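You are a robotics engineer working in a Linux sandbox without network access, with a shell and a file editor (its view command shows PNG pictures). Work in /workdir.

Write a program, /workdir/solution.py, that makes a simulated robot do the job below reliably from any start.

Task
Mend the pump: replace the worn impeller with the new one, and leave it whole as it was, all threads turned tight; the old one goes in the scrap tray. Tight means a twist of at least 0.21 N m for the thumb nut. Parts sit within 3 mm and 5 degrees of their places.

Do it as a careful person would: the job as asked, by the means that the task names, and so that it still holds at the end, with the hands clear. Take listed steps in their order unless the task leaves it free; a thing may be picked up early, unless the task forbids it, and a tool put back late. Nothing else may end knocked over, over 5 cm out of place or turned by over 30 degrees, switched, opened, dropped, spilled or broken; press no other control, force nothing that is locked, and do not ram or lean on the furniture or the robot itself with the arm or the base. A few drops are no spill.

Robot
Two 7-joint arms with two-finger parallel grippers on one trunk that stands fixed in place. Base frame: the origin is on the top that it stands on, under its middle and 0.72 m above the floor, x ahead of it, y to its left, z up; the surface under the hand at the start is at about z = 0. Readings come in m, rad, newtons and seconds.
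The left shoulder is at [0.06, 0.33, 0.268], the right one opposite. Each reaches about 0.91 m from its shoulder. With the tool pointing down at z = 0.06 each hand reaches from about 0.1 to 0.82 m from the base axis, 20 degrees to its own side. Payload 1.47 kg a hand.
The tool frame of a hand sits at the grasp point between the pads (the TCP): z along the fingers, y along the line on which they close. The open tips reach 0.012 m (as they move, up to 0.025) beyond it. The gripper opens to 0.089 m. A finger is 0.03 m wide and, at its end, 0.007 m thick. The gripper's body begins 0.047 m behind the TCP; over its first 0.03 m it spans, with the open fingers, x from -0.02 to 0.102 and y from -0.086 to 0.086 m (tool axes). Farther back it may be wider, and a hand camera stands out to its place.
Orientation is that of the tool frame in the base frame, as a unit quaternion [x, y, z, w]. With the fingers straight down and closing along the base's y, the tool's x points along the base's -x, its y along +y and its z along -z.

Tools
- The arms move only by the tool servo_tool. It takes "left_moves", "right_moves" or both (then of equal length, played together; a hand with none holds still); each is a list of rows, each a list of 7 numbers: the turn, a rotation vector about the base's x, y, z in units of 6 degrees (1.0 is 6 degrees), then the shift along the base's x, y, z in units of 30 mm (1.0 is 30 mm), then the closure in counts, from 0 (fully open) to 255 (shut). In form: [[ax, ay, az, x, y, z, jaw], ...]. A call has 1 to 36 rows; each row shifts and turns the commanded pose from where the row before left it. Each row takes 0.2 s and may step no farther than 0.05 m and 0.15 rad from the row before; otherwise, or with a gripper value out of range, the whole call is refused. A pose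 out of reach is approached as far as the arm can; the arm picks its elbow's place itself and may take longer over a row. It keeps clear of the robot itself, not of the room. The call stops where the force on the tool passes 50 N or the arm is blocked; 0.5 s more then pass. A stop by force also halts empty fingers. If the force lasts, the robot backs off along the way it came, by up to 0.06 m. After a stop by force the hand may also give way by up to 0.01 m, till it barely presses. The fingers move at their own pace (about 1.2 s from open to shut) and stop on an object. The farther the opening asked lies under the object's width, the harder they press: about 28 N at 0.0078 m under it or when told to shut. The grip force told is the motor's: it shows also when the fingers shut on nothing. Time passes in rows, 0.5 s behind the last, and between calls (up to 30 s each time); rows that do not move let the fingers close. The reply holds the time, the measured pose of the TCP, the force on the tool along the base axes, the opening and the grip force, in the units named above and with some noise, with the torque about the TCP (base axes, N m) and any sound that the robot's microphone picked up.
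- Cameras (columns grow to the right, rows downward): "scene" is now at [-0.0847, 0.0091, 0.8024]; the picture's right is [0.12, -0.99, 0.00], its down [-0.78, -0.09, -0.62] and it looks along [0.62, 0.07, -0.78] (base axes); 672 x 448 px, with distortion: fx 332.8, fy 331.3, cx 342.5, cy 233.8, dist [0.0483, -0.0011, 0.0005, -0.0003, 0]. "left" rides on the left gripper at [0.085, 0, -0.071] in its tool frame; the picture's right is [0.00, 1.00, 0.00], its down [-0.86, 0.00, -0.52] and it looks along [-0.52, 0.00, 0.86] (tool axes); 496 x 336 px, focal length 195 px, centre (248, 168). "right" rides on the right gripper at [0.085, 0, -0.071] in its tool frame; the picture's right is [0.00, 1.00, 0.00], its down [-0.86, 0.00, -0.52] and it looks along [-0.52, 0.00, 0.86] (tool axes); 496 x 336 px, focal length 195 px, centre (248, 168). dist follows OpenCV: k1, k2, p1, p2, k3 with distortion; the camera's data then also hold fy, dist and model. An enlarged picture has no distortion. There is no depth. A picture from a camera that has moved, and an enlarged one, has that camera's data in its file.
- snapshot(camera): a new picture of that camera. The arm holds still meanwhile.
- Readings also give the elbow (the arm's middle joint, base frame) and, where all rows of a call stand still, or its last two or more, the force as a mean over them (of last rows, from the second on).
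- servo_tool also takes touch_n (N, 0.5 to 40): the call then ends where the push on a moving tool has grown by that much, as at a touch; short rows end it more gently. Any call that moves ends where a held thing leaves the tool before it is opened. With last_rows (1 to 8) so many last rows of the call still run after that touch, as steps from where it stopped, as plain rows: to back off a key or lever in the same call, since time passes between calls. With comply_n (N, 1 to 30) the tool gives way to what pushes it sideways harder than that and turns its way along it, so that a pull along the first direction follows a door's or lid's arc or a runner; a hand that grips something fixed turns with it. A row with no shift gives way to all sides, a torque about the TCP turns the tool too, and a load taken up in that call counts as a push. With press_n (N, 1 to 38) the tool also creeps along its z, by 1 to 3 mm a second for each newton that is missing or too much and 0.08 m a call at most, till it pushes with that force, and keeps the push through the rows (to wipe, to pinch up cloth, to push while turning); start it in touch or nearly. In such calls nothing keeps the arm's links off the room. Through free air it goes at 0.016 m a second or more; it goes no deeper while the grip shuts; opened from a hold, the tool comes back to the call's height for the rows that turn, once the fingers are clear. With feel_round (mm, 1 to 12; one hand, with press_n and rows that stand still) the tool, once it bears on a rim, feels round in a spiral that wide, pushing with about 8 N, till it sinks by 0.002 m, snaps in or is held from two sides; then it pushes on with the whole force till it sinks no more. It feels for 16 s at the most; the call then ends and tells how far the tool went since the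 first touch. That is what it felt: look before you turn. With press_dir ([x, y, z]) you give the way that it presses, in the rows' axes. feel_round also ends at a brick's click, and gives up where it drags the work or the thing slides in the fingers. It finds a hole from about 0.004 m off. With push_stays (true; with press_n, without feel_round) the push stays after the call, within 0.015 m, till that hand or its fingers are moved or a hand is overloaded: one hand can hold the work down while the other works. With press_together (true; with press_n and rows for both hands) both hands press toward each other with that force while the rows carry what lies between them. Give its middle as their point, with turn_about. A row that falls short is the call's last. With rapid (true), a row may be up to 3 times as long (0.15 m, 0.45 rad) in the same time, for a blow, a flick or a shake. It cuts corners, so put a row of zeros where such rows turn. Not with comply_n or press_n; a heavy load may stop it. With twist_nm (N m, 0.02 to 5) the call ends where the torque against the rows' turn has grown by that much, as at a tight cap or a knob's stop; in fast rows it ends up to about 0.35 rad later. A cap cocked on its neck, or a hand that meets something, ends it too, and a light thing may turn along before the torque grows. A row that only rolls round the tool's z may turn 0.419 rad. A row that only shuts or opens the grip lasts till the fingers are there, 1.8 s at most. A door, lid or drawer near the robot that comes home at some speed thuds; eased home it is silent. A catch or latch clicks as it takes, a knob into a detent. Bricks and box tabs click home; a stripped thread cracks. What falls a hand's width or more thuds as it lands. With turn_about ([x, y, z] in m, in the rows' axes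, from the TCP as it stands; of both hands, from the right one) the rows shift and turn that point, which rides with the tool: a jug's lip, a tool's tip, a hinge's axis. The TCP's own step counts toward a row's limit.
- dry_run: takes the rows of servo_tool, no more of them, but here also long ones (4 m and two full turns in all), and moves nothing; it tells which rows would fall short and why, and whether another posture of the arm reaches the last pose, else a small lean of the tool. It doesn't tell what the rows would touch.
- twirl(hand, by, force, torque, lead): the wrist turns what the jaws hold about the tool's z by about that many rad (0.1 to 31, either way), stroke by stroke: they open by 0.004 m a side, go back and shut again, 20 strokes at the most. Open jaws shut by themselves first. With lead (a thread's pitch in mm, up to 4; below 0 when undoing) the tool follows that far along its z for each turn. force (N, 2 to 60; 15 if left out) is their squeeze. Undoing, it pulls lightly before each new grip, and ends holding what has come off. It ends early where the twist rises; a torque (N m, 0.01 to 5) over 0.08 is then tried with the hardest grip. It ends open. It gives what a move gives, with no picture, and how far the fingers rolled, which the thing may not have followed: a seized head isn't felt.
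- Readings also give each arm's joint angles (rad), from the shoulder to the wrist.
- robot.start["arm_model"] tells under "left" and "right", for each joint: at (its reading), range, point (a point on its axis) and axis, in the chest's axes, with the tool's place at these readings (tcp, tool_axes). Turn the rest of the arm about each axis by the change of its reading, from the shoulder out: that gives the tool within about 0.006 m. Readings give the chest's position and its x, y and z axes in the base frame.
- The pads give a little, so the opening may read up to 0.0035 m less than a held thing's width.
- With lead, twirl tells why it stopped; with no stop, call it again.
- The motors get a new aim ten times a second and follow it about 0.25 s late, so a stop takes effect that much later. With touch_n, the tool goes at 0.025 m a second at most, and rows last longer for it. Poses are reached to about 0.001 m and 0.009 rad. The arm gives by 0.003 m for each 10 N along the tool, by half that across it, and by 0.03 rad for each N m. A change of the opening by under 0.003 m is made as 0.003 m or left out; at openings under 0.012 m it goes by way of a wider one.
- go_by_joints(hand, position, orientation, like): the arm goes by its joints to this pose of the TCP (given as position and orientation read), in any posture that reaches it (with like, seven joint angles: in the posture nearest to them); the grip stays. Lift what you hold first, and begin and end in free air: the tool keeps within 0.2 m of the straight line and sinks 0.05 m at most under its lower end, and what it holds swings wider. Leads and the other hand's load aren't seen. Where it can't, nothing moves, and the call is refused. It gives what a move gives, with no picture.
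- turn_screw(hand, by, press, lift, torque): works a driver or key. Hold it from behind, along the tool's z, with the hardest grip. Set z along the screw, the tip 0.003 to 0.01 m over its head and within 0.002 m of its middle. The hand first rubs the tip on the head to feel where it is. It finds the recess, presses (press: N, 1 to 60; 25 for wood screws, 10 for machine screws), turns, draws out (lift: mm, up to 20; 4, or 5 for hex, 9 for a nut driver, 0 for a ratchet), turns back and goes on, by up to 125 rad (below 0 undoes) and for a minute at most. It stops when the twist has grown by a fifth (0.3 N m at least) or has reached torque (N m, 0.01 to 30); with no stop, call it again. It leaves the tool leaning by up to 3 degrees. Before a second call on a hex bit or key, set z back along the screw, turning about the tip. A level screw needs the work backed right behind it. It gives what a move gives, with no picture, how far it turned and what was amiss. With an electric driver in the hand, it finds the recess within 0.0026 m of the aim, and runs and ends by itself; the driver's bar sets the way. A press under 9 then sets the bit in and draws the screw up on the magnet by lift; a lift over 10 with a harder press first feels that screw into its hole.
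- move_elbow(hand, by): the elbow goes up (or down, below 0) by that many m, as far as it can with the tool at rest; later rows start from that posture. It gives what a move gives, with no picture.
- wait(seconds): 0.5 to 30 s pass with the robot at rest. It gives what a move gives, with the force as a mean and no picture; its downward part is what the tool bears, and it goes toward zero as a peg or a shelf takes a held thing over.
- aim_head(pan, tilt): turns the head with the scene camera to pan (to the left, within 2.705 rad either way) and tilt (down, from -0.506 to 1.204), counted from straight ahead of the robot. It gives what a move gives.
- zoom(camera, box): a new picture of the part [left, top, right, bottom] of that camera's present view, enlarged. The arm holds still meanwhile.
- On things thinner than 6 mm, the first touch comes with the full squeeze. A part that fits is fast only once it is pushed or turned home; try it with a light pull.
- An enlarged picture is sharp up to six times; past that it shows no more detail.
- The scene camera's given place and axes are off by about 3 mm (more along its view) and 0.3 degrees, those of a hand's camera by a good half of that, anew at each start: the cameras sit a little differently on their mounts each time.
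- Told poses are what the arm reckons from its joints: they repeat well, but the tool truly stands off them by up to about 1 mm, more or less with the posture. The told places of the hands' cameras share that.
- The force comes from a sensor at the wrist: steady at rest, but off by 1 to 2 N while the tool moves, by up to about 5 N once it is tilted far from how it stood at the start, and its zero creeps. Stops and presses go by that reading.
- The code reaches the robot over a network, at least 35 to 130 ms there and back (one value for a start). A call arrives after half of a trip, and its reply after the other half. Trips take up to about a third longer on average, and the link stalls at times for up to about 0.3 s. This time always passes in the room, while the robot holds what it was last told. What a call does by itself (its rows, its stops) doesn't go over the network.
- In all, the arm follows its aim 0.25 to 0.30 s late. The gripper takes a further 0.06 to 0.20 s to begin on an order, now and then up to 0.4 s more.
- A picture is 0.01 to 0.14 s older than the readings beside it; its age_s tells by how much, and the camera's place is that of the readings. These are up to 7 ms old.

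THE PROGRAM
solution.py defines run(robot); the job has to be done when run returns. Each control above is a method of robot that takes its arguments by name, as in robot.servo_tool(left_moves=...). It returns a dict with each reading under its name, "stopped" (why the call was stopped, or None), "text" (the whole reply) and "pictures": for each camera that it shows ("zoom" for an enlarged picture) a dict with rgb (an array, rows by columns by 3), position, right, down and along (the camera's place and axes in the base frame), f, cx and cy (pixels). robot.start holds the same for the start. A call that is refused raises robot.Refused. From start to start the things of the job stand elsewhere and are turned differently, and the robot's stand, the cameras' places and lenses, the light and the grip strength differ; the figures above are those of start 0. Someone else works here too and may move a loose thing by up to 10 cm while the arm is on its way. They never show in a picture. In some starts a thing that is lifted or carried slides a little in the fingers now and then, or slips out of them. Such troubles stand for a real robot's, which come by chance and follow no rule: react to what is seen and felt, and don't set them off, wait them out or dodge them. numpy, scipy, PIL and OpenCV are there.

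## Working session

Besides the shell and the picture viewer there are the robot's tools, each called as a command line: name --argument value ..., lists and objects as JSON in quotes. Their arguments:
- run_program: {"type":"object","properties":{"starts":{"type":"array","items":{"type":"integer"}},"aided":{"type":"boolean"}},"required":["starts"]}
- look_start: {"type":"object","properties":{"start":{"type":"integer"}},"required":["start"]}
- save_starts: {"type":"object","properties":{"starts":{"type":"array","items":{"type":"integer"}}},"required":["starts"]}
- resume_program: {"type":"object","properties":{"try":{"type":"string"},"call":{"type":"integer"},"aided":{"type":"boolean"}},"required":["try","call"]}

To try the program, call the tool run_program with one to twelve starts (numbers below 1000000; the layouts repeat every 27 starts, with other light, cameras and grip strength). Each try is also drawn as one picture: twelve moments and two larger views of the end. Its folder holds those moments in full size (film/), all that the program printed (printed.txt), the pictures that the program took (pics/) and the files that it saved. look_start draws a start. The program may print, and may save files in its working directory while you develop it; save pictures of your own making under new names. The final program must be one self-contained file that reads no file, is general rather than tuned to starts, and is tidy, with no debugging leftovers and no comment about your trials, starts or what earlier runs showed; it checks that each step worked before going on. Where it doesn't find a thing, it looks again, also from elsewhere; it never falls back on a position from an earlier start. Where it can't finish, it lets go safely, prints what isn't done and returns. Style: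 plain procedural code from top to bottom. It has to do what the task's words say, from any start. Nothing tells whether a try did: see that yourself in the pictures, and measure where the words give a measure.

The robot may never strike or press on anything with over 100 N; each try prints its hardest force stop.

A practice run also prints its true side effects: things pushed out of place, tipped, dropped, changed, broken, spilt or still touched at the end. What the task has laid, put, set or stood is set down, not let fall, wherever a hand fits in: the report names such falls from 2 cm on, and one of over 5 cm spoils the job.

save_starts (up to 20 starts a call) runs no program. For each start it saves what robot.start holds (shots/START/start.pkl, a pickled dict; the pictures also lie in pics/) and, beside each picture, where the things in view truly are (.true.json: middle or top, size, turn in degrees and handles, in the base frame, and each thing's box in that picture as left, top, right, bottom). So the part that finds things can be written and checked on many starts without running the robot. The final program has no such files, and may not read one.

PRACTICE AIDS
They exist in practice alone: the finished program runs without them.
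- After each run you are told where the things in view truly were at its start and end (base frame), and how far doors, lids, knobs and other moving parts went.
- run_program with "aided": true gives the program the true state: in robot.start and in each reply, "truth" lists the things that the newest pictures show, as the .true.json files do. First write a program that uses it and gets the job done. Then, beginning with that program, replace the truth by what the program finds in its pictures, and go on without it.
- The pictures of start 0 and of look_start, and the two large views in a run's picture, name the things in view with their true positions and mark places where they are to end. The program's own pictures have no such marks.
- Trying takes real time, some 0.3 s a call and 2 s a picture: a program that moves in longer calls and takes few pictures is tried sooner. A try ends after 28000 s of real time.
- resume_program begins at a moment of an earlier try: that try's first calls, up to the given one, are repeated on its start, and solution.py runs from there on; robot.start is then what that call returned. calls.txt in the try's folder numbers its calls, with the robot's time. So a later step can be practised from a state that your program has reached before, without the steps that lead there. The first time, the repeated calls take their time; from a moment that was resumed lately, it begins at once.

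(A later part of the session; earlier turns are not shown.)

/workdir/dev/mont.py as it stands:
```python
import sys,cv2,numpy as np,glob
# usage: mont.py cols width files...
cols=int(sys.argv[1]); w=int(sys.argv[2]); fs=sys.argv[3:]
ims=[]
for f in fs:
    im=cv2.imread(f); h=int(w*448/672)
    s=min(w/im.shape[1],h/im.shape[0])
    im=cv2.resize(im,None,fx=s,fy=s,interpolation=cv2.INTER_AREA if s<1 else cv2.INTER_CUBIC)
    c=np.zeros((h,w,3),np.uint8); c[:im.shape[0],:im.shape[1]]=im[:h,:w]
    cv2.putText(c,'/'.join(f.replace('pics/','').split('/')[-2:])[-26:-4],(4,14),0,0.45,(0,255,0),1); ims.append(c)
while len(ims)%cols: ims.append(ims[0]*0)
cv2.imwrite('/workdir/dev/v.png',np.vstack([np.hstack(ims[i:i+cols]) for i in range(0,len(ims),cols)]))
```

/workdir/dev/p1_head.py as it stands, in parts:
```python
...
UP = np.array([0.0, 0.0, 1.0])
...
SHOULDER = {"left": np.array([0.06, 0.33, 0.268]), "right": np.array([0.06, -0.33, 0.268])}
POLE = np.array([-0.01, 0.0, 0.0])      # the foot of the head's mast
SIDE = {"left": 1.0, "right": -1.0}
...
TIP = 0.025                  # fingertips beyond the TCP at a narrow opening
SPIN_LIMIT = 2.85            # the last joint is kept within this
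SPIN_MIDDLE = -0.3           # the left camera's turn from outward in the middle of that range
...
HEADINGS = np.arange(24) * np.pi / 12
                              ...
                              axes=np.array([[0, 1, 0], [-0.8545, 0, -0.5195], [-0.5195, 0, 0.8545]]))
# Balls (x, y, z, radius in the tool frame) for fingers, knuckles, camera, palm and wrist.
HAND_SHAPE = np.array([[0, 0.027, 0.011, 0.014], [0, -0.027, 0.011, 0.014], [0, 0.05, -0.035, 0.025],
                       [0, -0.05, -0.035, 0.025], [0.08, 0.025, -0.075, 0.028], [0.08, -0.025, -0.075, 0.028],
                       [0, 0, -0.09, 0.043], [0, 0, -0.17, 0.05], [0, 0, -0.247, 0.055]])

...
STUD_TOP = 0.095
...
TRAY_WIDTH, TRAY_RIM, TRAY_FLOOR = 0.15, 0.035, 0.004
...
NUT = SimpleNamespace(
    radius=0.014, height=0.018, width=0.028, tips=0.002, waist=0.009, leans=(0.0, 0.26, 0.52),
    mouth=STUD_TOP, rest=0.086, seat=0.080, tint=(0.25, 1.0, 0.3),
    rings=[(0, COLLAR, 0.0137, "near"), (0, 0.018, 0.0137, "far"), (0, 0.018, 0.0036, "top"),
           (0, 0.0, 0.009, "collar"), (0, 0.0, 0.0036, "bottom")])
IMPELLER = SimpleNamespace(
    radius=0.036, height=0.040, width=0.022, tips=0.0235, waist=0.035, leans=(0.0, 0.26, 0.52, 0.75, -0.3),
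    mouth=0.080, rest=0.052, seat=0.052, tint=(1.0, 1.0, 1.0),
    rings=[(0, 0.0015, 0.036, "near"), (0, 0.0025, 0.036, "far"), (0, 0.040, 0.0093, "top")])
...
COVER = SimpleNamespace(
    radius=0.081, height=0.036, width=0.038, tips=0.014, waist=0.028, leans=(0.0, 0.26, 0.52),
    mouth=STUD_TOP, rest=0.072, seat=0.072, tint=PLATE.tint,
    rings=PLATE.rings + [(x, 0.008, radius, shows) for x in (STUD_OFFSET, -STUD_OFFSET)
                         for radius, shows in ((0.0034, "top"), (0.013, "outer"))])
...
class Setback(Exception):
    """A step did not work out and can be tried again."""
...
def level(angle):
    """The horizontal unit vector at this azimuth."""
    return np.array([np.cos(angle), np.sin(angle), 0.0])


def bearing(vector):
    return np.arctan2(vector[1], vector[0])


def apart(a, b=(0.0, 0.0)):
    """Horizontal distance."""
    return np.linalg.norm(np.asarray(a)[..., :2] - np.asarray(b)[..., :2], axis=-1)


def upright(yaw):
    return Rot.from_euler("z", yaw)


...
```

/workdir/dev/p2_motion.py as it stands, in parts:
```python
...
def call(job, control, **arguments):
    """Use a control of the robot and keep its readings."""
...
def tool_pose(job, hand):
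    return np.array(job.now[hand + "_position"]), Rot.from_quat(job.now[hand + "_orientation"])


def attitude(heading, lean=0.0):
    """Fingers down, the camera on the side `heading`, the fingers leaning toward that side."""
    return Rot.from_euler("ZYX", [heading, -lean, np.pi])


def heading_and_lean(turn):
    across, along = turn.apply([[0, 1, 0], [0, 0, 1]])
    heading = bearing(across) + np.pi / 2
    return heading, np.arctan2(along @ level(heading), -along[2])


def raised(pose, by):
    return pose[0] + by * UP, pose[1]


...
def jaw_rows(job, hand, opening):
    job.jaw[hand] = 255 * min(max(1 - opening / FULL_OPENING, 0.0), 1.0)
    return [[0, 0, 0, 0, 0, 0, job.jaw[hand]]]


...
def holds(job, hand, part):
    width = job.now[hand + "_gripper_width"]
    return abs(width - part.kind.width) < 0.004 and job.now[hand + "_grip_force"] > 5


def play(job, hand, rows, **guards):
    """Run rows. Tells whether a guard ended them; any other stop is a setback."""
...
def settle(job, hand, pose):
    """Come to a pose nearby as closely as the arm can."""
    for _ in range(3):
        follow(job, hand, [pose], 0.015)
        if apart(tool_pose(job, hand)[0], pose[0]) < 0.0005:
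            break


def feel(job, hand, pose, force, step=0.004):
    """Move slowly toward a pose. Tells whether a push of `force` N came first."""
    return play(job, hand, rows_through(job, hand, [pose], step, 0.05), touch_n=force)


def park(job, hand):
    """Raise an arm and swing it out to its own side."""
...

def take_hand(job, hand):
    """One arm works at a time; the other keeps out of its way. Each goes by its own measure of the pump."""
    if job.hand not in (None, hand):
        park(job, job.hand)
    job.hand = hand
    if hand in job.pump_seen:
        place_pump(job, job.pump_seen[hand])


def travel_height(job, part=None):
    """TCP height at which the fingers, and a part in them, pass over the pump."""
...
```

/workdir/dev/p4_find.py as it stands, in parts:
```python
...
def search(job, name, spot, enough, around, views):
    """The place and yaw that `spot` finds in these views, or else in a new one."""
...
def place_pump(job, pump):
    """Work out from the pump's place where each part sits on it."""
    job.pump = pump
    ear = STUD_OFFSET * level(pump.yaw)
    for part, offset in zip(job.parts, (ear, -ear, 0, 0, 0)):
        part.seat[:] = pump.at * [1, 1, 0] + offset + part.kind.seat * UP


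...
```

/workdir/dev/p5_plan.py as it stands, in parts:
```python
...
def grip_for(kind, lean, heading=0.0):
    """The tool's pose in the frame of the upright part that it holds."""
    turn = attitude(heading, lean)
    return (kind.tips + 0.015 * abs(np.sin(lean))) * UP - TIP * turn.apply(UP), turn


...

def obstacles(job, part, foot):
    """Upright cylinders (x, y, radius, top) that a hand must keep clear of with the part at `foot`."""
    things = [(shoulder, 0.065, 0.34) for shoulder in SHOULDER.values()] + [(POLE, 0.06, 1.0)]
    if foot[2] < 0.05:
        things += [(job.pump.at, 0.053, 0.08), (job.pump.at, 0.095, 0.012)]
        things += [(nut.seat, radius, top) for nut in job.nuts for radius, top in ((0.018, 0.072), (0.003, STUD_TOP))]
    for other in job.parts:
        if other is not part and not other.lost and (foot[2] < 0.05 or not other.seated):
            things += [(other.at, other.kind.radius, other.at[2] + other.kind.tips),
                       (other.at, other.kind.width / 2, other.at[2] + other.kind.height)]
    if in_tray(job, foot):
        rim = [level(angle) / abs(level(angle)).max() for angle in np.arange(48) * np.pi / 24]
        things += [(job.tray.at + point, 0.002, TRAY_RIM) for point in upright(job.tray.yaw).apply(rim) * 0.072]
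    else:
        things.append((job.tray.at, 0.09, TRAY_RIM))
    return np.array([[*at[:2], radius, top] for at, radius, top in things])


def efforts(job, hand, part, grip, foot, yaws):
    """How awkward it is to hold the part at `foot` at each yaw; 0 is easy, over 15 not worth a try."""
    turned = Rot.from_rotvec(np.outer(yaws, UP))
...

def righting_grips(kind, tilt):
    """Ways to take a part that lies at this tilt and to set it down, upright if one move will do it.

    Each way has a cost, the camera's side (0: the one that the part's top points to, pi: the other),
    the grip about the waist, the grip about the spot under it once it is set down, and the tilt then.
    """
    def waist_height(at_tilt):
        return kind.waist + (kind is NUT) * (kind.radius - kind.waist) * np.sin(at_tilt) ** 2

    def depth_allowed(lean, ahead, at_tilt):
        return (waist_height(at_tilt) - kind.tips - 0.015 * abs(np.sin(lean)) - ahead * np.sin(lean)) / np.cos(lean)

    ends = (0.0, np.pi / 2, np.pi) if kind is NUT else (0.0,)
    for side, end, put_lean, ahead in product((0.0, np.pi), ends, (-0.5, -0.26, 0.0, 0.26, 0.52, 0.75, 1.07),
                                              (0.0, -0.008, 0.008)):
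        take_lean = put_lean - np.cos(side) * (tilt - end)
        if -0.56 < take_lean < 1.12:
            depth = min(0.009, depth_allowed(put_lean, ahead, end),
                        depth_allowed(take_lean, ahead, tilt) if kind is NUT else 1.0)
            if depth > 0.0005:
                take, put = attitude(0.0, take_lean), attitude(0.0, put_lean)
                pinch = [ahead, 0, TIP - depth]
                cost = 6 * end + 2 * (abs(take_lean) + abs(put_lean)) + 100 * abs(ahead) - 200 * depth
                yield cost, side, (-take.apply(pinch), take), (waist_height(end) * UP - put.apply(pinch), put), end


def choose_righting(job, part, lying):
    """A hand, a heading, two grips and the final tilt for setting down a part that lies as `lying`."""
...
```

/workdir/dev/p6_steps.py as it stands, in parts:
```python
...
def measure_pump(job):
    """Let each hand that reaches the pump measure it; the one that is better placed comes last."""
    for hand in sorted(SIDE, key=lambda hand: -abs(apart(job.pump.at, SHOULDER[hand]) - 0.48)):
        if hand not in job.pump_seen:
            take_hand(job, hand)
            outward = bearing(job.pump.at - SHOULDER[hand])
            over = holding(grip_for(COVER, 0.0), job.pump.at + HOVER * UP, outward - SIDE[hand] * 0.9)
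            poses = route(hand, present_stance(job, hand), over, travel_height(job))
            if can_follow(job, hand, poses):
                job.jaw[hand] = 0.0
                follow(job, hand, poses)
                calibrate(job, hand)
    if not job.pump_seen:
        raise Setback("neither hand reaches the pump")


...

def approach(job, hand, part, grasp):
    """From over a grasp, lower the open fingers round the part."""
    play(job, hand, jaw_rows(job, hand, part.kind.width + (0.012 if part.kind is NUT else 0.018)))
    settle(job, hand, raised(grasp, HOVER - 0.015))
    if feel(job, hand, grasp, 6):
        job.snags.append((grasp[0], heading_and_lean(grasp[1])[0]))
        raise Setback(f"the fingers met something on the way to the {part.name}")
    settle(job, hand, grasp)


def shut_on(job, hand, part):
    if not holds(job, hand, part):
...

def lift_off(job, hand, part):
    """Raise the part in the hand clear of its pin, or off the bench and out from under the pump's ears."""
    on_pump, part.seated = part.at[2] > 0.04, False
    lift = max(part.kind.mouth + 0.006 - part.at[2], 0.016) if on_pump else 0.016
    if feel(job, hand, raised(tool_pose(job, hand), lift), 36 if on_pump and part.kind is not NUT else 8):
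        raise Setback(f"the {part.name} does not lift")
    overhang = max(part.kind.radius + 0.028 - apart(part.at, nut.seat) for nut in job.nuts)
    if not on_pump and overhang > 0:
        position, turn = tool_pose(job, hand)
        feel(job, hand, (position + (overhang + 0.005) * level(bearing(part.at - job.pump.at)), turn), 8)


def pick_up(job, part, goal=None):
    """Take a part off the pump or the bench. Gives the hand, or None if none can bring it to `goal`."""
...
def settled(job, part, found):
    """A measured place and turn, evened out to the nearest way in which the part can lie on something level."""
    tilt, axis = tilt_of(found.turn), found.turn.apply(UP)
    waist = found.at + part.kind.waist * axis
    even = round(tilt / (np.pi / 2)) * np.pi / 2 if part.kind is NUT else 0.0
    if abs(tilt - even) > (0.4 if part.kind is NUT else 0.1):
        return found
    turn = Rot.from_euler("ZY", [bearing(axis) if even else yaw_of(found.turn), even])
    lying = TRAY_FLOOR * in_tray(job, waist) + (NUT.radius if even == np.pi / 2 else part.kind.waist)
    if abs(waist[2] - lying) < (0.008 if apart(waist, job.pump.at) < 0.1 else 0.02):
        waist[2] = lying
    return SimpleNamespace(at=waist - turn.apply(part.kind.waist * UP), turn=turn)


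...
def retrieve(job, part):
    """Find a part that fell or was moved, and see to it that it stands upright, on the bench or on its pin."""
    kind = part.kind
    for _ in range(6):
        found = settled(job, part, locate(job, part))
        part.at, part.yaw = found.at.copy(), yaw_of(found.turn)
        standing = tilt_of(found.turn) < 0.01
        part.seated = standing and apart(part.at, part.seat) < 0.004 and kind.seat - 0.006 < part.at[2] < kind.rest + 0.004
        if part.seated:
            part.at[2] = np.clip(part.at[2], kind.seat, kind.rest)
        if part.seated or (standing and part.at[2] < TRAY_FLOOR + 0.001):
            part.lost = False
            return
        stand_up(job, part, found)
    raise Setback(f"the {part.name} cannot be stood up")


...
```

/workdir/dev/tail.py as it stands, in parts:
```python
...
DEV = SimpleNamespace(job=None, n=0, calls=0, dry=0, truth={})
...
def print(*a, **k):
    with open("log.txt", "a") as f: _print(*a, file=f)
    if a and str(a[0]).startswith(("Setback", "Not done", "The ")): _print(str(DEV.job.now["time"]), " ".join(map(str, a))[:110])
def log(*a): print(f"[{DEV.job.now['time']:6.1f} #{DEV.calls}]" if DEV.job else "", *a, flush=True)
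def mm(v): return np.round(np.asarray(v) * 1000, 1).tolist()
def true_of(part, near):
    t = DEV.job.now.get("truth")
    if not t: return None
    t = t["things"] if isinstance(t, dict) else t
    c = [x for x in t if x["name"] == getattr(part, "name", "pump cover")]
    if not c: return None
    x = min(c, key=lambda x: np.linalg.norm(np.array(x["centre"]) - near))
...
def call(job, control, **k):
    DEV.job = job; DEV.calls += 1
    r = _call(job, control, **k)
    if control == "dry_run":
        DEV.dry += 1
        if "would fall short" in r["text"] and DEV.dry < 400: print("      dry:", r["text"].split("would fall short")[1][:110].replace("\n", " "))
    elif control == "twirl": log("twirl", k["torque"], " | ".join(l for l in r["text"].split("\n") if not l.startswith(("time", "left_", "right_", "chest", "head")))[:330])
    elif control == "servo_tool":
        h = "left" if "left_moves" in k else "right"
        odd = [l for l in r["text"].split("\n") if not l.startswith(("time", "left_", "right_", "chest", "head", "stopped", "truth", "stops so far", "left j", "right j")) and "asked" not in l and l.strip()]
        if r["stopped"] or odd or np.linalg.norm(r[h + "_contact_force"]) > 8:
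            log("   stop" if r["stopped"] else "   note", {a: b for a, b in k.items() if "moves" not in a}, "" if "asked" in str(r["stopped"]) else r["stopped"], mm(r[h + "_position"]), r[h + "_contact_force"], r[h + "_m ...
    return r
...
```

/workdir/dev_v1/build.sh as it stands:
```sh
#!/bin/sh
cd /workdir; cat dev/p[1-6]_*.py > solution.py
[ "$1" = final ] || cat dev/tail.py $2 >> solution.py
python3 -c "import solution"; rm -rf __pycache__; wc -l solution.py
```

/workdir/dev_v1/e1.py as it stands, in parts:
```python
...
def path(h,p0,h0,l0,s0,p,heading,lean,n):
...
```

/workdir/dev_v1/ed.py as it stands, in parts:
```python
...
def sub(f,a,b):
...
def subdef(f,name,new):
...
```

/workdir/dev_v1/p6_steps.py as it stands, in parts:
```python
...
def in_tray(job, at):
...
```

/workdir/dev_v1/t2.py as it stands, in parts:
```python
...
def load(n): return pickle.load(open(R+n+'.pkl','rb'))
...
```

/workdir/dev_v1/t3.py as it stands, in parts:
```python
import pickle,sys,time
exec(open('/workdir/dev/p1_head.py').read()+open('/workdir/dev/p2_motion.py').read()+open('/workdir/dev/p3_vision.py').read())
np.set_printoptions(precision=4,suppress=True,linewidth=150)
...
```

View /workdir/dev/v.png

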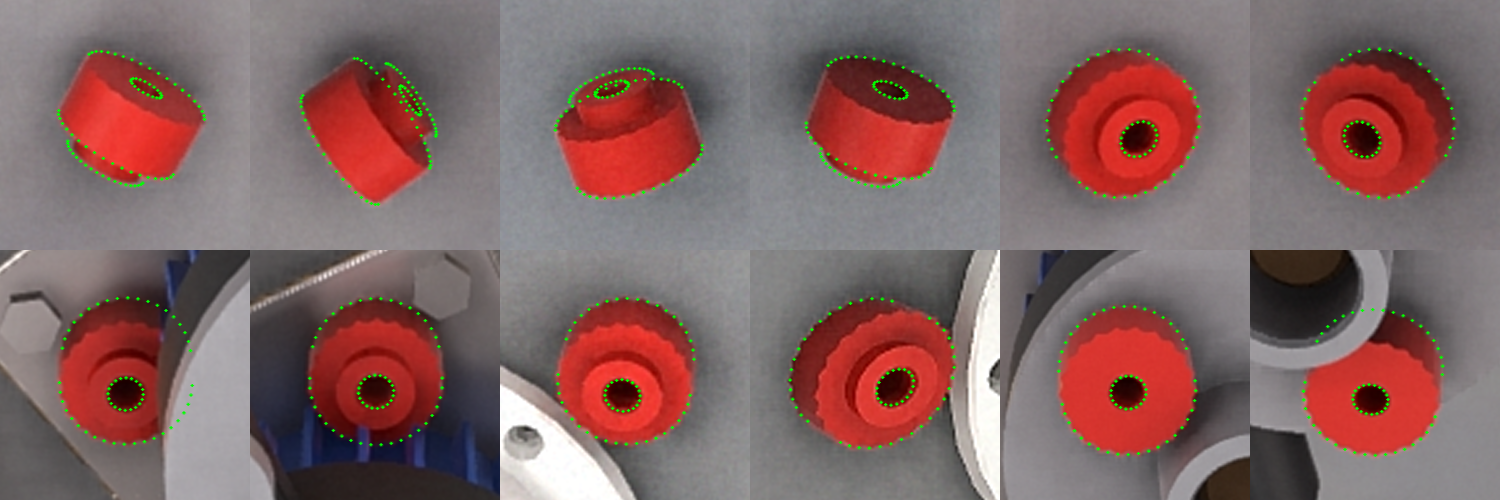

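```bash
cd /workdir; python3 dev/mont.py 3 496 runs/020_start11/v011*.jpg runs/020_start11/v013*.jpg runs/020_start11/v014*.jpg runs/020_start11/v015*.jpg runs/020_start11/v016*.jpg runs/020_start11/v018*.jpg; python3 - <<'EOF'
import pickle,glob
for f in sorted(glob.glob('/workdir/runs/020_start11/v0*.pkl'))[9:24]:
    raw,im,now,hand,fit=pickle.load(open(f,'rb'))
    print(f[-16:],now['time'],[(x['centre'],x['yaw']) for x in now['truth'] if x['name']=='scrap tray'])
j=pickle.load(open('/workdir/runs/020_start11/job_99.pkl','rb')); print(j['tray'])
EOF
grep -n "" runs/020_start11/log.txt | sed -n '/ 240.7 #137/,/DROPPED/p' | cut -c1-200
```

```text
1/v010_right.pkl 206.6 [([0.262, 0.18, 0.018], 33.0)]
1/v011_lying.pkl 212.9 [([0.262, 0.18, 0.018], 33.0)]
1/v012_lying.pkl 212.9 [([0.262, 0.18, 0.018], 33.0)]
1/v013_stand.pkl 223.1 [([0.262, 0.18, 0.018], 33.0)]
1/v014_stand.pkl 240.7 [([0.263, 0.181, 0.018], 33.0)]
1/v015_right.pkl 265.3 [([0.272, 0.095, 0.056], 35.0)]
1/v016_lying.pkl 274.5 [([0.272, 0.095, 0.056], 35.0)]
1/v017_lying.pkl 274.5 [([0.272, 0.095, 0.056], 35.0)]
1/v018_stand.pkl 283.5 [([0.272, 0.095, 0.056], 35.0)]
1/v019_right.pkl 291.1 [([0.272, 0.095, 0.056], 35.0)]
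1/v020_lying.pkl 299.9 [([0.272, 0.095, 0.056], 35.0)]
1/v021_lying.pkl 299.9 [([0.272, 0.095, 0.056], 35.0)]
1/v022_stand.pkl 309.2 [([0.272, 0.095, 0.056], 35.0)]
1/v023_stand.pkl 328.3 [([0.267, 0.095, 0.057], 35.0)]
1/v024_right.pkl 331.6 [([0.267, 0.095, 0.057], 35.0)]
namespace(yaw=np.float64(0.6283185307179586), at=array([0.27 , 0.18 , 0.004]))
55:[ 240.7 #137]   look thumb nut v014 at [223.0, 139.4, 4.0] moved [0.3, 1.9] share 0.99 err [1.0, 1.4, 0.0] true tilt 0 yaw 29.0
56:[ 258.7 #145]    note {} None [226.0, 80.6, 153.6] [-0.2, 0.4, -0.1] 0.01 0.038 heard: thud
57:[ 260.3 #147] DROPPED at [225.9, 80.6, 153.5]
```

View /workdir/dev/v.png

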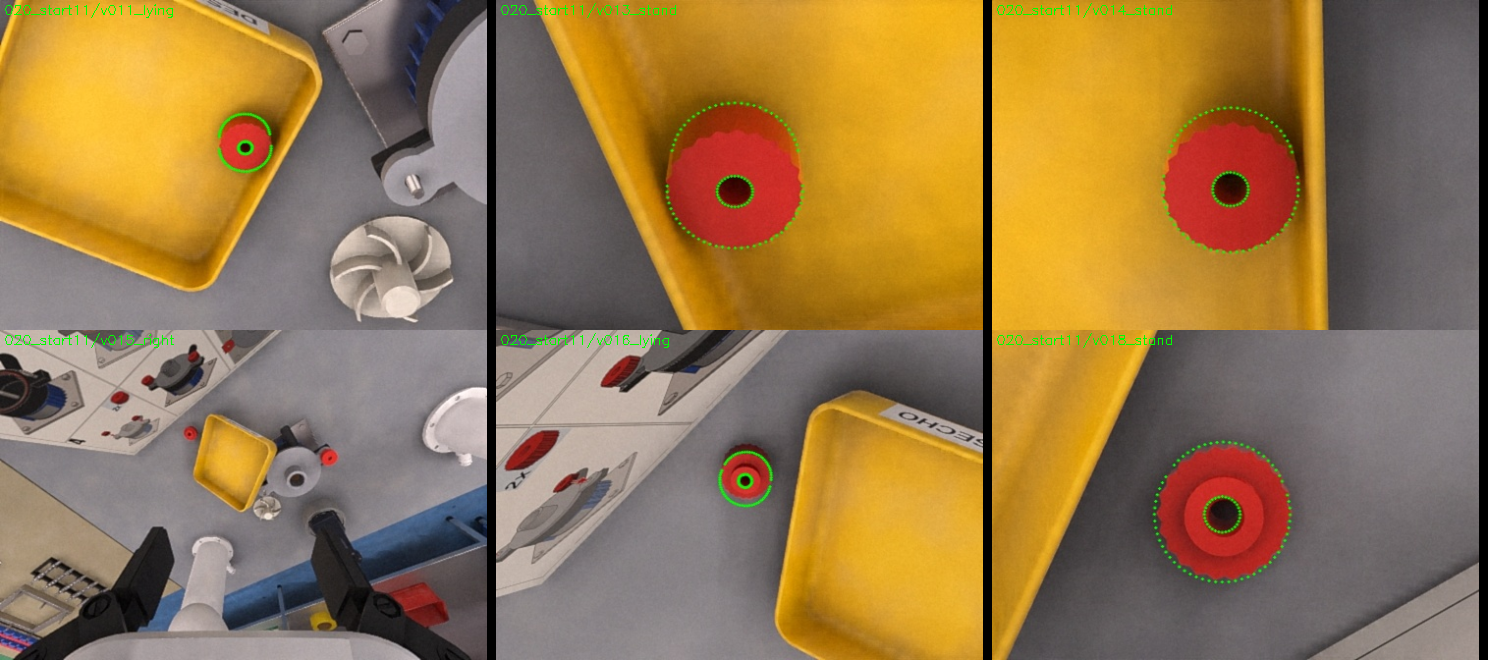

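```bash
cd /workdir; python3 - <<'EOF'
import pickle,glob,numpy as np,re,collections
from scipy.spatial.transform import Rotation as Rot
S={"left": np.array([0.06, 0.33, 0.268]), "right": np.array([0.06, -0.33, 0.268])}
for d in sorted(glob.glob('runs/01[78]*')+glob.glob('runs/020*')):
    o=[]
    for f in sorted(glob.glob(d+'/v*_stand.pkl')):
        raw,im,now,hand,fit=pickle.load(open(f,'rb'))
        w=np.array(now[hand+'_position'])-0.247*Rot.from_quat(now[hand+'_orientation']).apply([0,0,1])
        s=np.cross(w-S[hand],[0,0,1]); s/=np.linalg.norm(s); e=np.array(now[hand+'_elbow'])
        o.append('%s%d'%(hand[0],100*((e-S[hand])@s)))
    print(d[5:],' '.join(o[:24]))
W=collections.Counter()
for f in glob.glob('runs/01[6-9]*/log.txt')+glob.glob('runs/020*/log.txt'):
    for l in open(f):
        if "stop {'touch_n': 4}" in l or "stop {'touch_n': 8}" in l: 
            m=re.search(r"\] -?[\d.]+ (0\.\d+)",l)
            if m: W[m.group(1)]+=1
print(sorted(W.items()))
EOF
```

```text
017_start0 l0 l0 l0 l0 l0 l1 l0 l0 l-4 l8 l8 l6 l6 l0 l1 l1
017_start12 l1 l1 l1 l1 l1 l-1 l0
017_start13 r2 r2 r2 r2 r2 r-18 r-6 r-6 r10 r2 r-12 r0 r-2 r0
017_start19 r4 r4 r4 r4 r2 r2 r2 r3 r0 r3 r2 r5 r1
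017_start2 r2 r2 r2 r2 r1 r-9 r-1 r-1 r4 r0 r-2 r2 r0 r0
017_start21 r4 r4 r4 r4 r1 r2 r3 r4 r5 r0 r9 r3 r1 r0
017_start25 r3 r3 r3 r3 r1 r3 r5 r6 r5 l0 l0 l0 l0 l0 l0 r-13 r-10 r4
017_start4 r4 r4 r4 r4 r5 l7 l7 l7 l7 l0 l6 l4 l-2 l1 l1 l0 l-1 r5 l1
017_start5 l-1 l-1 l-1 l-1 l-3 l-2 l0 r-4 r0 r3 r7 r7 r7 r7 r3 r4 r-1 r3 r-6
017_start53 l1 l1 l1 l1 l0 l0 l0 l-1 l4 l2 l0 l0 l-4
017_start7 r8 r8 r8 r8 r5
017_start9 l1 l1 l1 l1 l1 l0 l0 l0 l1 l0 l0 l0 l0 l-3
018_start0 r2 r2 r2 l0 l0 l0 l0 l1 l0 l-2 l5 l6 l4 l-6 l0
018_start12 r1 r1 r1 l0 l0 l0 l0 l1 l0 l-3 l0 l4 l-3 l4 l7 l3 l-8 l0
018_start7 l26 l26 l26 r5 r5 r5 r3 l9 l18 l12 l-5 l1 l1 l-6 l16 l16 l7 l0
020_start0 r2 r2 r2 l0 l0 l0 l0 l0 l3 l-1 l-1 r3 r0 r-3 r-7 r-9 r-15 r-13 r-12 r-12 r-13 r-13 r-13 r-13
020_start10 r3 r3 r3 l3 l3 l3 l0 l0 l0 l0 l0 l0 l0 l-1 l-1 l-1 l-2 l-2 l-2 l-3 l-3 l-3 l-4 l-4
020_start11 l14 l14 l14 r-4 r-4 r-4 r-2 r2 r9 r5 r7 r10 r3 r6 r4 r2 r1 r0 r3 r1 r3 r1 r0 r3
020_start2 l23 l23 l23 r-1 r-1 r-1 r1 r1 r0 r0 r0 r2
020_start24 l23 l23 l23 r4 r1 r3 r5 r6 r8 r10 r14 r17 r18 r19 r19 r19 r19
020_start4 l16 l16 l16 r5 r5 r5 r3 r7
020_start5 l0 l0 l0 r-3 r-3 r-3 r-7 r-2 r0 r0 r0 r0 r0 r0 r0 r0 r0 r0 r0 r0 r0 r0 r0 r0
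020_start8 r1 r1 r1 l0 l0 l0 l0 l0 l3 l-10 l-8 l-6 l-4 l-4 l-3 l-3 l-2 l-2 l-2 l-1 l-2 l-2 l-1 l-1
[('0.0', 1), ('0.0215', 1), ('0.0216', 10), ('0.0217', 2), ('0.0218', 1), ('0.022', 8), ('0.0221', 8), ('0.0267', 2), ('0.0268', 7), ('0.0269', 7), ('0.0271', 7), ('0.0272', 71), ('0.0273', 10), ('0.0274', 11), ('0.0275', 52), ('0.0276', 59), ('0.0277', 6), ('0.0278', 3), ('0.0279', 19), ('0.028', 38), ('0.0281', 11), ('0.0282', 3), ('0.0379', 2), ('0.038', 12), ('0.0381', 11), ('0.0382', 2)]
```

```bash
cd /workdir; cat > /tmp/ed1.py <<'EOF'
import sys; sys.path.insert(0,'/workdir/dev')
from ed import *
sub('p1_head.py','''HAND_SHAPE = np.array([[0, 0.027, 0.011, 0.014], [0, -0.027, 0.011, 0.014], [0, 0.05, -0.035, 0.025],
                       [0, -0.05, -0.035, 0.025], [0.08, 0.025, -0.075, 0.028], [0.08, -0.025, -0.075, 0.028],
                       [0, 0, -0.09, 0.043], [0, 0, -0.17, 0.05], [0, 0, -0.247, 0.055]])''',
'''HAND_SHAPE = np.array([[0, 0.027, 0.011, 0.014], [0, -0.027, 0.011, 0.014], [0, 0.015, 0.011, 0.008],
                       [0, -0.015, 0.011, 0.008], [0, 0.05, -0.035, 0.025], [0, -0.05, -0.035, 0.025],
                       [0.08, 0.025, -0.075, 0.028], [0.08, -0.025, -0.075, 0.028],
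                       [0, 0, -0.09, 0.043], [0, 0, -0.17, 0.05], [0, 0, -0.247, 0.055]])''')
sub('p1_head.py','# Balls (x, y, z, radius in the tool frame) for fingers, knuckles, camera, palm and wrist.','# Balls (x, y, z, radius in the tool frame) for fingers, their way in, knuckles, camera, palm and wrist.')
sub('p1_head.py','tips=0.002, waist=0.009,','tips=0.002, waist=0.0115,')
sub('p1_head.py','SPIN_LIMIT = 2.85','HALF_FINGER = 0.015          # half of a finger\'s width\nSPIN_LIMIT = 2.85')
sub('p2_motion.py','''    return abs(width - part.kind.width) < 0.004 and''','''    return -0.004 < width - part.kind.width < 0.0015 and''')
subdef('p2_motion.py','take_hand','''
def take_hand(job, hand):
    """One arm works at a time, with its elbow up, and by its own measure of the pump; the other keeps clear."""
    if job.hand not in (None, hand):
        park(job, job.hand)
    job.hand = hand
    call(job, "move_elbow", hand=hand, by=0.2)
    if hand in job.pump_seen:
        place_pump(job, job.pump_seen[hand])
''')
sub('p5_plan.py','(kind.tips + 0.015 * abs(np.sin(lean)))','(kind.tips + HALF_FINGER * abs(np.sin(lean)))')
subdef('p5_plan.py','obstacles','''
def obstacles(job, part, foot):
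    """Upright cylinders (x, y, radius, top) that a hand must keep clear of with the part at `foot`."""
    things = [(shoulder, 0.065, 0.34) for shoulder in SHOULDER.values()] + [(POLE, 0.06, 1.0)]
    astray = apart(foot, part.seat) > 0.005
    if astray:
        things += [(job.pump.at, 0.053, COVER.seat), (job.pump.at, 0.09, 0.008)]
        things += [(nut.seat, radius, top) for nut in job.nuts for radius, top in ((0.018, COVER.seat), (0.003, STUD_TOP))]
    for other in job.parts:
        if other is not part and not other.lost and (astray or not other.seated):
            radius = 0.053 if other.kind is COVER and other.seated else other.kind.radius
            things += [(other.at, radius, other.at[2] + other.kind.tips - 0.005),
                       (other.at, other.kind.width / 2, other.at[2] + other.kind.height)]
    if in_tray(job, foot, -0.02):
        rim = [level(angle) / abs(level(angle)).max() for angle in np.arange(96) * np.pi / 48]
        things += [(job.tray.at + point, 0.003, TRAY_RIM) for point in upright(job.tray.yaw).apply(rim) * 0.073]
    else:
        things.append((job.tray.at, 0.09, TRAY_RIM))
    return np.array([[*at[:2], radius, top] for at, radius, top in things])
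''')
subdef('p5_plan.py','righting_grips','''
def righting_grips(kind, tilt):
    """Ways to take a part that lies at this tilt and to set it down, upright if one move will do it.

    Each way has a cost, the camera's side (0: the one that the part's top points to, pi: the other),
    the grip about the waist, the grip about the spot under it once it is set down, and the tilt then.
    """
    def waist_height(at_tilt):
        return np.interp(at_tilt, [0, np.pi / 2, np.pi], [kind.waist, kind.radius, kind.height - kind.waist])

    def over_corner(lean, ahead, depth):
        return HALF_FINGER * abs(np.sin(lean)) + ahead * np.sin(lean) + depth * np.cos(lean)

    ends = (0.0, np.pi / 2, np.pi) if kind is NUT else (0.0,)
    for side, end, put_lean, ahead in product((0.0, np.pi), ends, (-0.5, -0.26, 0.0, 0.26, 0.52, 0.75, 1.07),
                                              (0.0, -0.006, 0.006, -0.011, 0.011)):
        take_lean = put_lean - np.cos(side) * (tilt - end)
        if -0.56 < take_lean < 1.12:
            lean, room = (take_lean, waist_height(tilt)) if kind is NUT else (put_lean, kind.waist)
            depth = min(0.012, (room - kind.tips - over_corner(lean, ahead, 0.0)) / np.cos(lean))
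            height = max(waist_height(end), over_corner(put_lean, ahead, depth))
            fall = height - waist_height(end)
            if depth > 0.002 and fall < 0.009:
                take, put, pinch = attitude(0.0, take_lean), attitude(0.0, put_lean), [ahead, 0, TIP - depth]
                cost = 6 * end + 2 * (abs(take_lean) + abs(put_lean)) + 100 * abs(ahead) + 400 * (fall - depth)
                yield cost, side, (-take.apply(pinch), take), (height * UP - put.apply(pinch), put), end
''')
subdef('p6_steps.py','approach','''
def approach(job, hand, part, grasp):
    """From over a grasp, bring the open fingers round the part, the last of the way along their length."""
    play(job, hand, jaw_rows(job, hand, part.kind.width + (0.012 if part.kind is NUT else 0.018)))
    for distance in (0.045, 0.0):
        pose = grasp[0] - distance * grasp[1].apply(UP), grasp[1]
        if feel(job, hand, pose, 6):
            job.snags.append((grasp[0], heading_and_lean(grasp[1])[0]))
            raise Setback(f"the fingers met something on the way to the {part.name}")
        settle(job, hand, pose)
''')
subdef('p6_steps.py','lift_off','''
def lift_off(job, hand, part):
    """Raise the part in the hand clear of its pin, or off the bench and out from under the pump's rim and ears."""
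    on_pump, part.seated = part.at[2] > 0.04, False
    lift = max(part.kind.mouth + 0.006 - part.at[2], 0.008) if on_pump else 0.008
    if feel(job, hand, raised(tool_pose(job, hand), lift), 36 if on_pump and part.kind is not NUT else 8):
        raise Setback(f"the {part.name} does not lift")
    overhang = part.kind.radius + max(0.065 - apart(part.at, job.pump.at),
                                      *(0.028 - apart(part.at, nut.seat) for nut in job.nuts))
    if not on_pump and overhang > 0:
        position, turn = tool_pose(job, hand)
        feel(job, hand, (position + (overhang + 0.005) * level(bearing(part.at - job.pump.at)), turn), 8)
''')
sub('p6_steps.py','''    lying = TRAY_FLOOR * in_tray(job, waist) + (NUT.radius if even == np.pi / 2 else part.kind.waist)
    if abs(waist[2] - lying) < (0.008 if apart(waist, job.pump.at) < 0.1 else 0.02):''','''    lying = TRAY_FLOOR * in_tray(job, waist) + waist_height(part.kind, even)
    if abs(waist[2] - lying) < (0.003 if apart(waist, job.pump.at) < 0.1 else 0.015):''')
sub('p5_plan.py','''    def waist_height(at_tilt):
        return np.interp(at_tilt, [0, np.pi / 2, np.pi], [kind.waist, kind.radius, kind.height - kind.waist])

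''','')
sub('p5_plan.py','''def righting_grips(kind, tilt):''','''def waist_height(kind, tilt):
    """How high a part's waist is as it stands upright, lies on its side or stands on its head."""
    return np.interp(tilt, [0, np.pi / 2, np.pi], [kind.waist, kind.radius, kind.height - kind.waist])


def righting_grips(kind, tilt):''')
s=open('/workdir/dev/p5_plan.py').read()
s=s.replace('waist_height(tilt))','waist_height(kind, tilt))').replace('waist_height(end)','waist_height(kind, end)')
open('/workdir/dev/p5_plan.py','w').write(s)
sub('p6_steps.py','''        if part.seated or (standing and part.at[2] < TRAY_FLOOR + 0.001):
            part.lost = False''','''        handy = min(efforts(job, hand, part, grip_for(kind, 0.0), part.at, HEADINGS).min() for hand in SIDE) < 8
        if part.seated or (standing and part.at[2] < 0.001 and (handy or kind is not NUT)):
            part.lost = False''')
EOF
python3 /tmp/ed1.py; dev/build.sh final; python3 - <<'EOF'
exec(open('/workdir/dev/vis.py').read())
for kind,tilt in ((NUT,np.pi),(NUT,np.pi/2),(NUT,0.8),(IMPELLER,1.0),(COVER,0.5)):
    print('tilt',round(tilt,2))
    for c,side,take,put,end in sorted(righting_grips(kind,tilt),key=lambda o:o[0])[:5]:
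        p=take[1].inv().apply(-take[0])
        print('  cost %.1f side %.1f leans %.2f %.2f end %.2f ahead %.0f depth %.1f height %.1f'%(c,side,heading_and_lean(take[1])[1],heading_and_lean(put[1])[1],end,p[0]*1000,(TIP-p[2])*1000,(put[0]+put[1].apply(p))[2]*1000))
EOF
```

```text
1457 solution.py
tilt 3.14
  cost 13.0 side 3.1 leans 1.07 -0.50 end 1.57 ahead -11 depth 2.1 height 14.3
  cost 17.0 side 0.0 leans 0.00 0.00 end 3.14 ahead 0 depth 4.5 height 6.5
  cost 17.0 side 3.1 leans 0.00 0.00 end 3.14 ahead 0 depth 4.5 height 6.5
  cost 17.6 side 0.0 leans 0.00 0.00 end 3.14 ahead -6 depth 4.5 height 6.5
  cost 17.6 side 0.0 leans 0.00 0.00 end 3.14 ahead 6 depth 4.5 height 6.5
tilt 1.57
  cost 2.7 side 0.0 leans -0.50 1.07 end 0.00 ahead 0 depth 5.5 height 15.8
  cost 2.7 side 3.1 leans 1.07 -0.50 end 0.00 ahead -6 depth 8.6 height 17.6
  cost 2.9 side 0.0 leans -0.50 1.07 end 0.00 ahead -6 depth 2.2 height 11.5
  cost 4.6 side 0.0 leans 0.00 0.00 end 1.57 ahead 0 depth 12.0 height 14.0
  cost 4.6 side 3.1 leans 0.00 0.00 end 1.57 ahead 0 depth 12.0 height 14.0
tilt 0.8
  cost -1.8 side 3.1 leans 0.80 0.00 end 0.00 ahead -11 depth 11.3 height 11.5
  cost -1.1 side 0.0 leans -0.05 0.75 end 0.00 ahead -11 depth 9.5 height 11.5
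  cost -1.0 side 0.0 leans -0.05 0.75 end 0.00 ahead -6 depth 9.7 height 13.3
  cost -0.6 side 3.1 leans 1.06 0.26 end 0.00 ahead -11 depth 12.0 height 12.6
  cost -0.4 side 3.1 leans 0.30 -0.50 end 0.00 ahead 0 depth 6.6 height 13.0
tilt 1.0
  cost -2.6 side 3.1 leans 1.00 0.00 end 0.00 ahead 0 depth 11.5 height 35.0
  cost -2.0 side 3.1 leans 1.00 0.00 end 0.00 ahead -6 depth 11.5 height 35.0
  cost -2.0 side 3.1 leans 1.00 0.00 end 0.00 ahead 6 depth 11.5 height 35.0
  cost -1.7 side 0.0 leans -0.25 0.75 end 0.00 ahead -11 depth 12.0 height 35.0
  cost -1.5 side 3.1 leans 1.00 0.00 end 0.00 ahead -11 depth 11.5 height 35.0
tilt 0.5
  cost -3.8 side 0.0 leans -0.50 0.00 end 0.00 ahead 0 depth 12.0 height 28.0
  cost -3.8 side 3.1 leans 0.50 0.00 end 0.00 ahead -0 depth 12.0 height 28.0
  cost -3.2 side 0.0 leans -0.50 0.00 end 0.00 ahead -6 depth 12.0 height 28.0
  cost -3.2 side 0.0 leans -0.50 0.00 end 0.00 ahead 6 depth 12.0 height 28.0
  cost -3.2 side 0.0 leans -0.24 0.26 end 0.00 ahead -6 depth 12.0 height 28.0
```

```bash
cd /workdir; python3 - <<'EOF'
import sys; sys.path.insert(0,'/workdir/dev')
from ed import *
sub('p5_plan.py','cost = 6 * end + ','cost = 9 * end + ')
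sub('tail.py','''    elif control == "twirl":''','''    elif control == "move_elbow":
        h = k["hand"]
        if r["stopped"] or np.linalg.norm(np.array(r[h + "_elbow"]) - before) > 0.02: log("   elbow", h, mm(before), "->", mm(r[h + "_elbow"]), f"{r['time'] - t0:.1f}s", r["stopped"])
    elif control == "twirl":''')
sub('tail.py','''    DEV.job = job; DEV.calls += 1
''','''    DEV.job = job; DEV.calls += 1
    before, t0 = np.array(job.now[k.get("hand", "left") + "_elbow"]), job.now["time"]
''')
EOF
cat > dev/e6.py <<'EOF'

_persist2, _travel, _play = persist, travel, play
DEV.armed, DEV.now, DEV.rng = False, False, None
def persist(job, step, *a):
    if a:
        DEV.rng = DEV.rng or np.random.default_rng(int(abs(job.pump.at[0]) * 1e7) % 10000)
        DEV.armed = DEV.rng.random() < (P_NUT if a[0].kind is NUT else P_HEAVY)
    return _persist2(job, step, *a)
def travel(job, hand, goal):
    DEV.now = bool(job.held and DEV.armed)
    return _travel(job, hand, goal)
def play(job, hand, rows, **guards):
    if DEV.now:
        DEV.now = DEV.armed = False
        part = job.held
        k = min(int(DEV.rng.integers(0, len(rows))), 35); n = len(rows)
        rows = [list(r) for r in rows[:k + 1]]
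        rows[-1][6] = jaw_rows(job, hand, part.kind.width + 0.012)[0][6]
        try: return _play(job, hand, rows)
        finally:
            call(job, "wait", seconds=1.5); call(job, "snapshot", camera=hand)
            x = true_of(part, tool_pose(job, hand)[0]); p = tool_pose(job, hand)[0]
            log("DROPPED", part.name, f"row {k}/{n} at", mm(p), "from pump", round(apart(p, job.pump.at) * 1000), "->", x and (x["centre"], "tilt", x["tilt"], "from pump", round(apart(x["centre"], job.pump.at) * 1000)))
    return _play(job, hand, rows, **guards)
EOF
(cat dev/e6.py; echo "P_NUT, P_HEAVY = 0.25, 0.8") > /tmp/e.py; dev/build.sh x /tmp/e.py
```

```text
1586 solution.py
```

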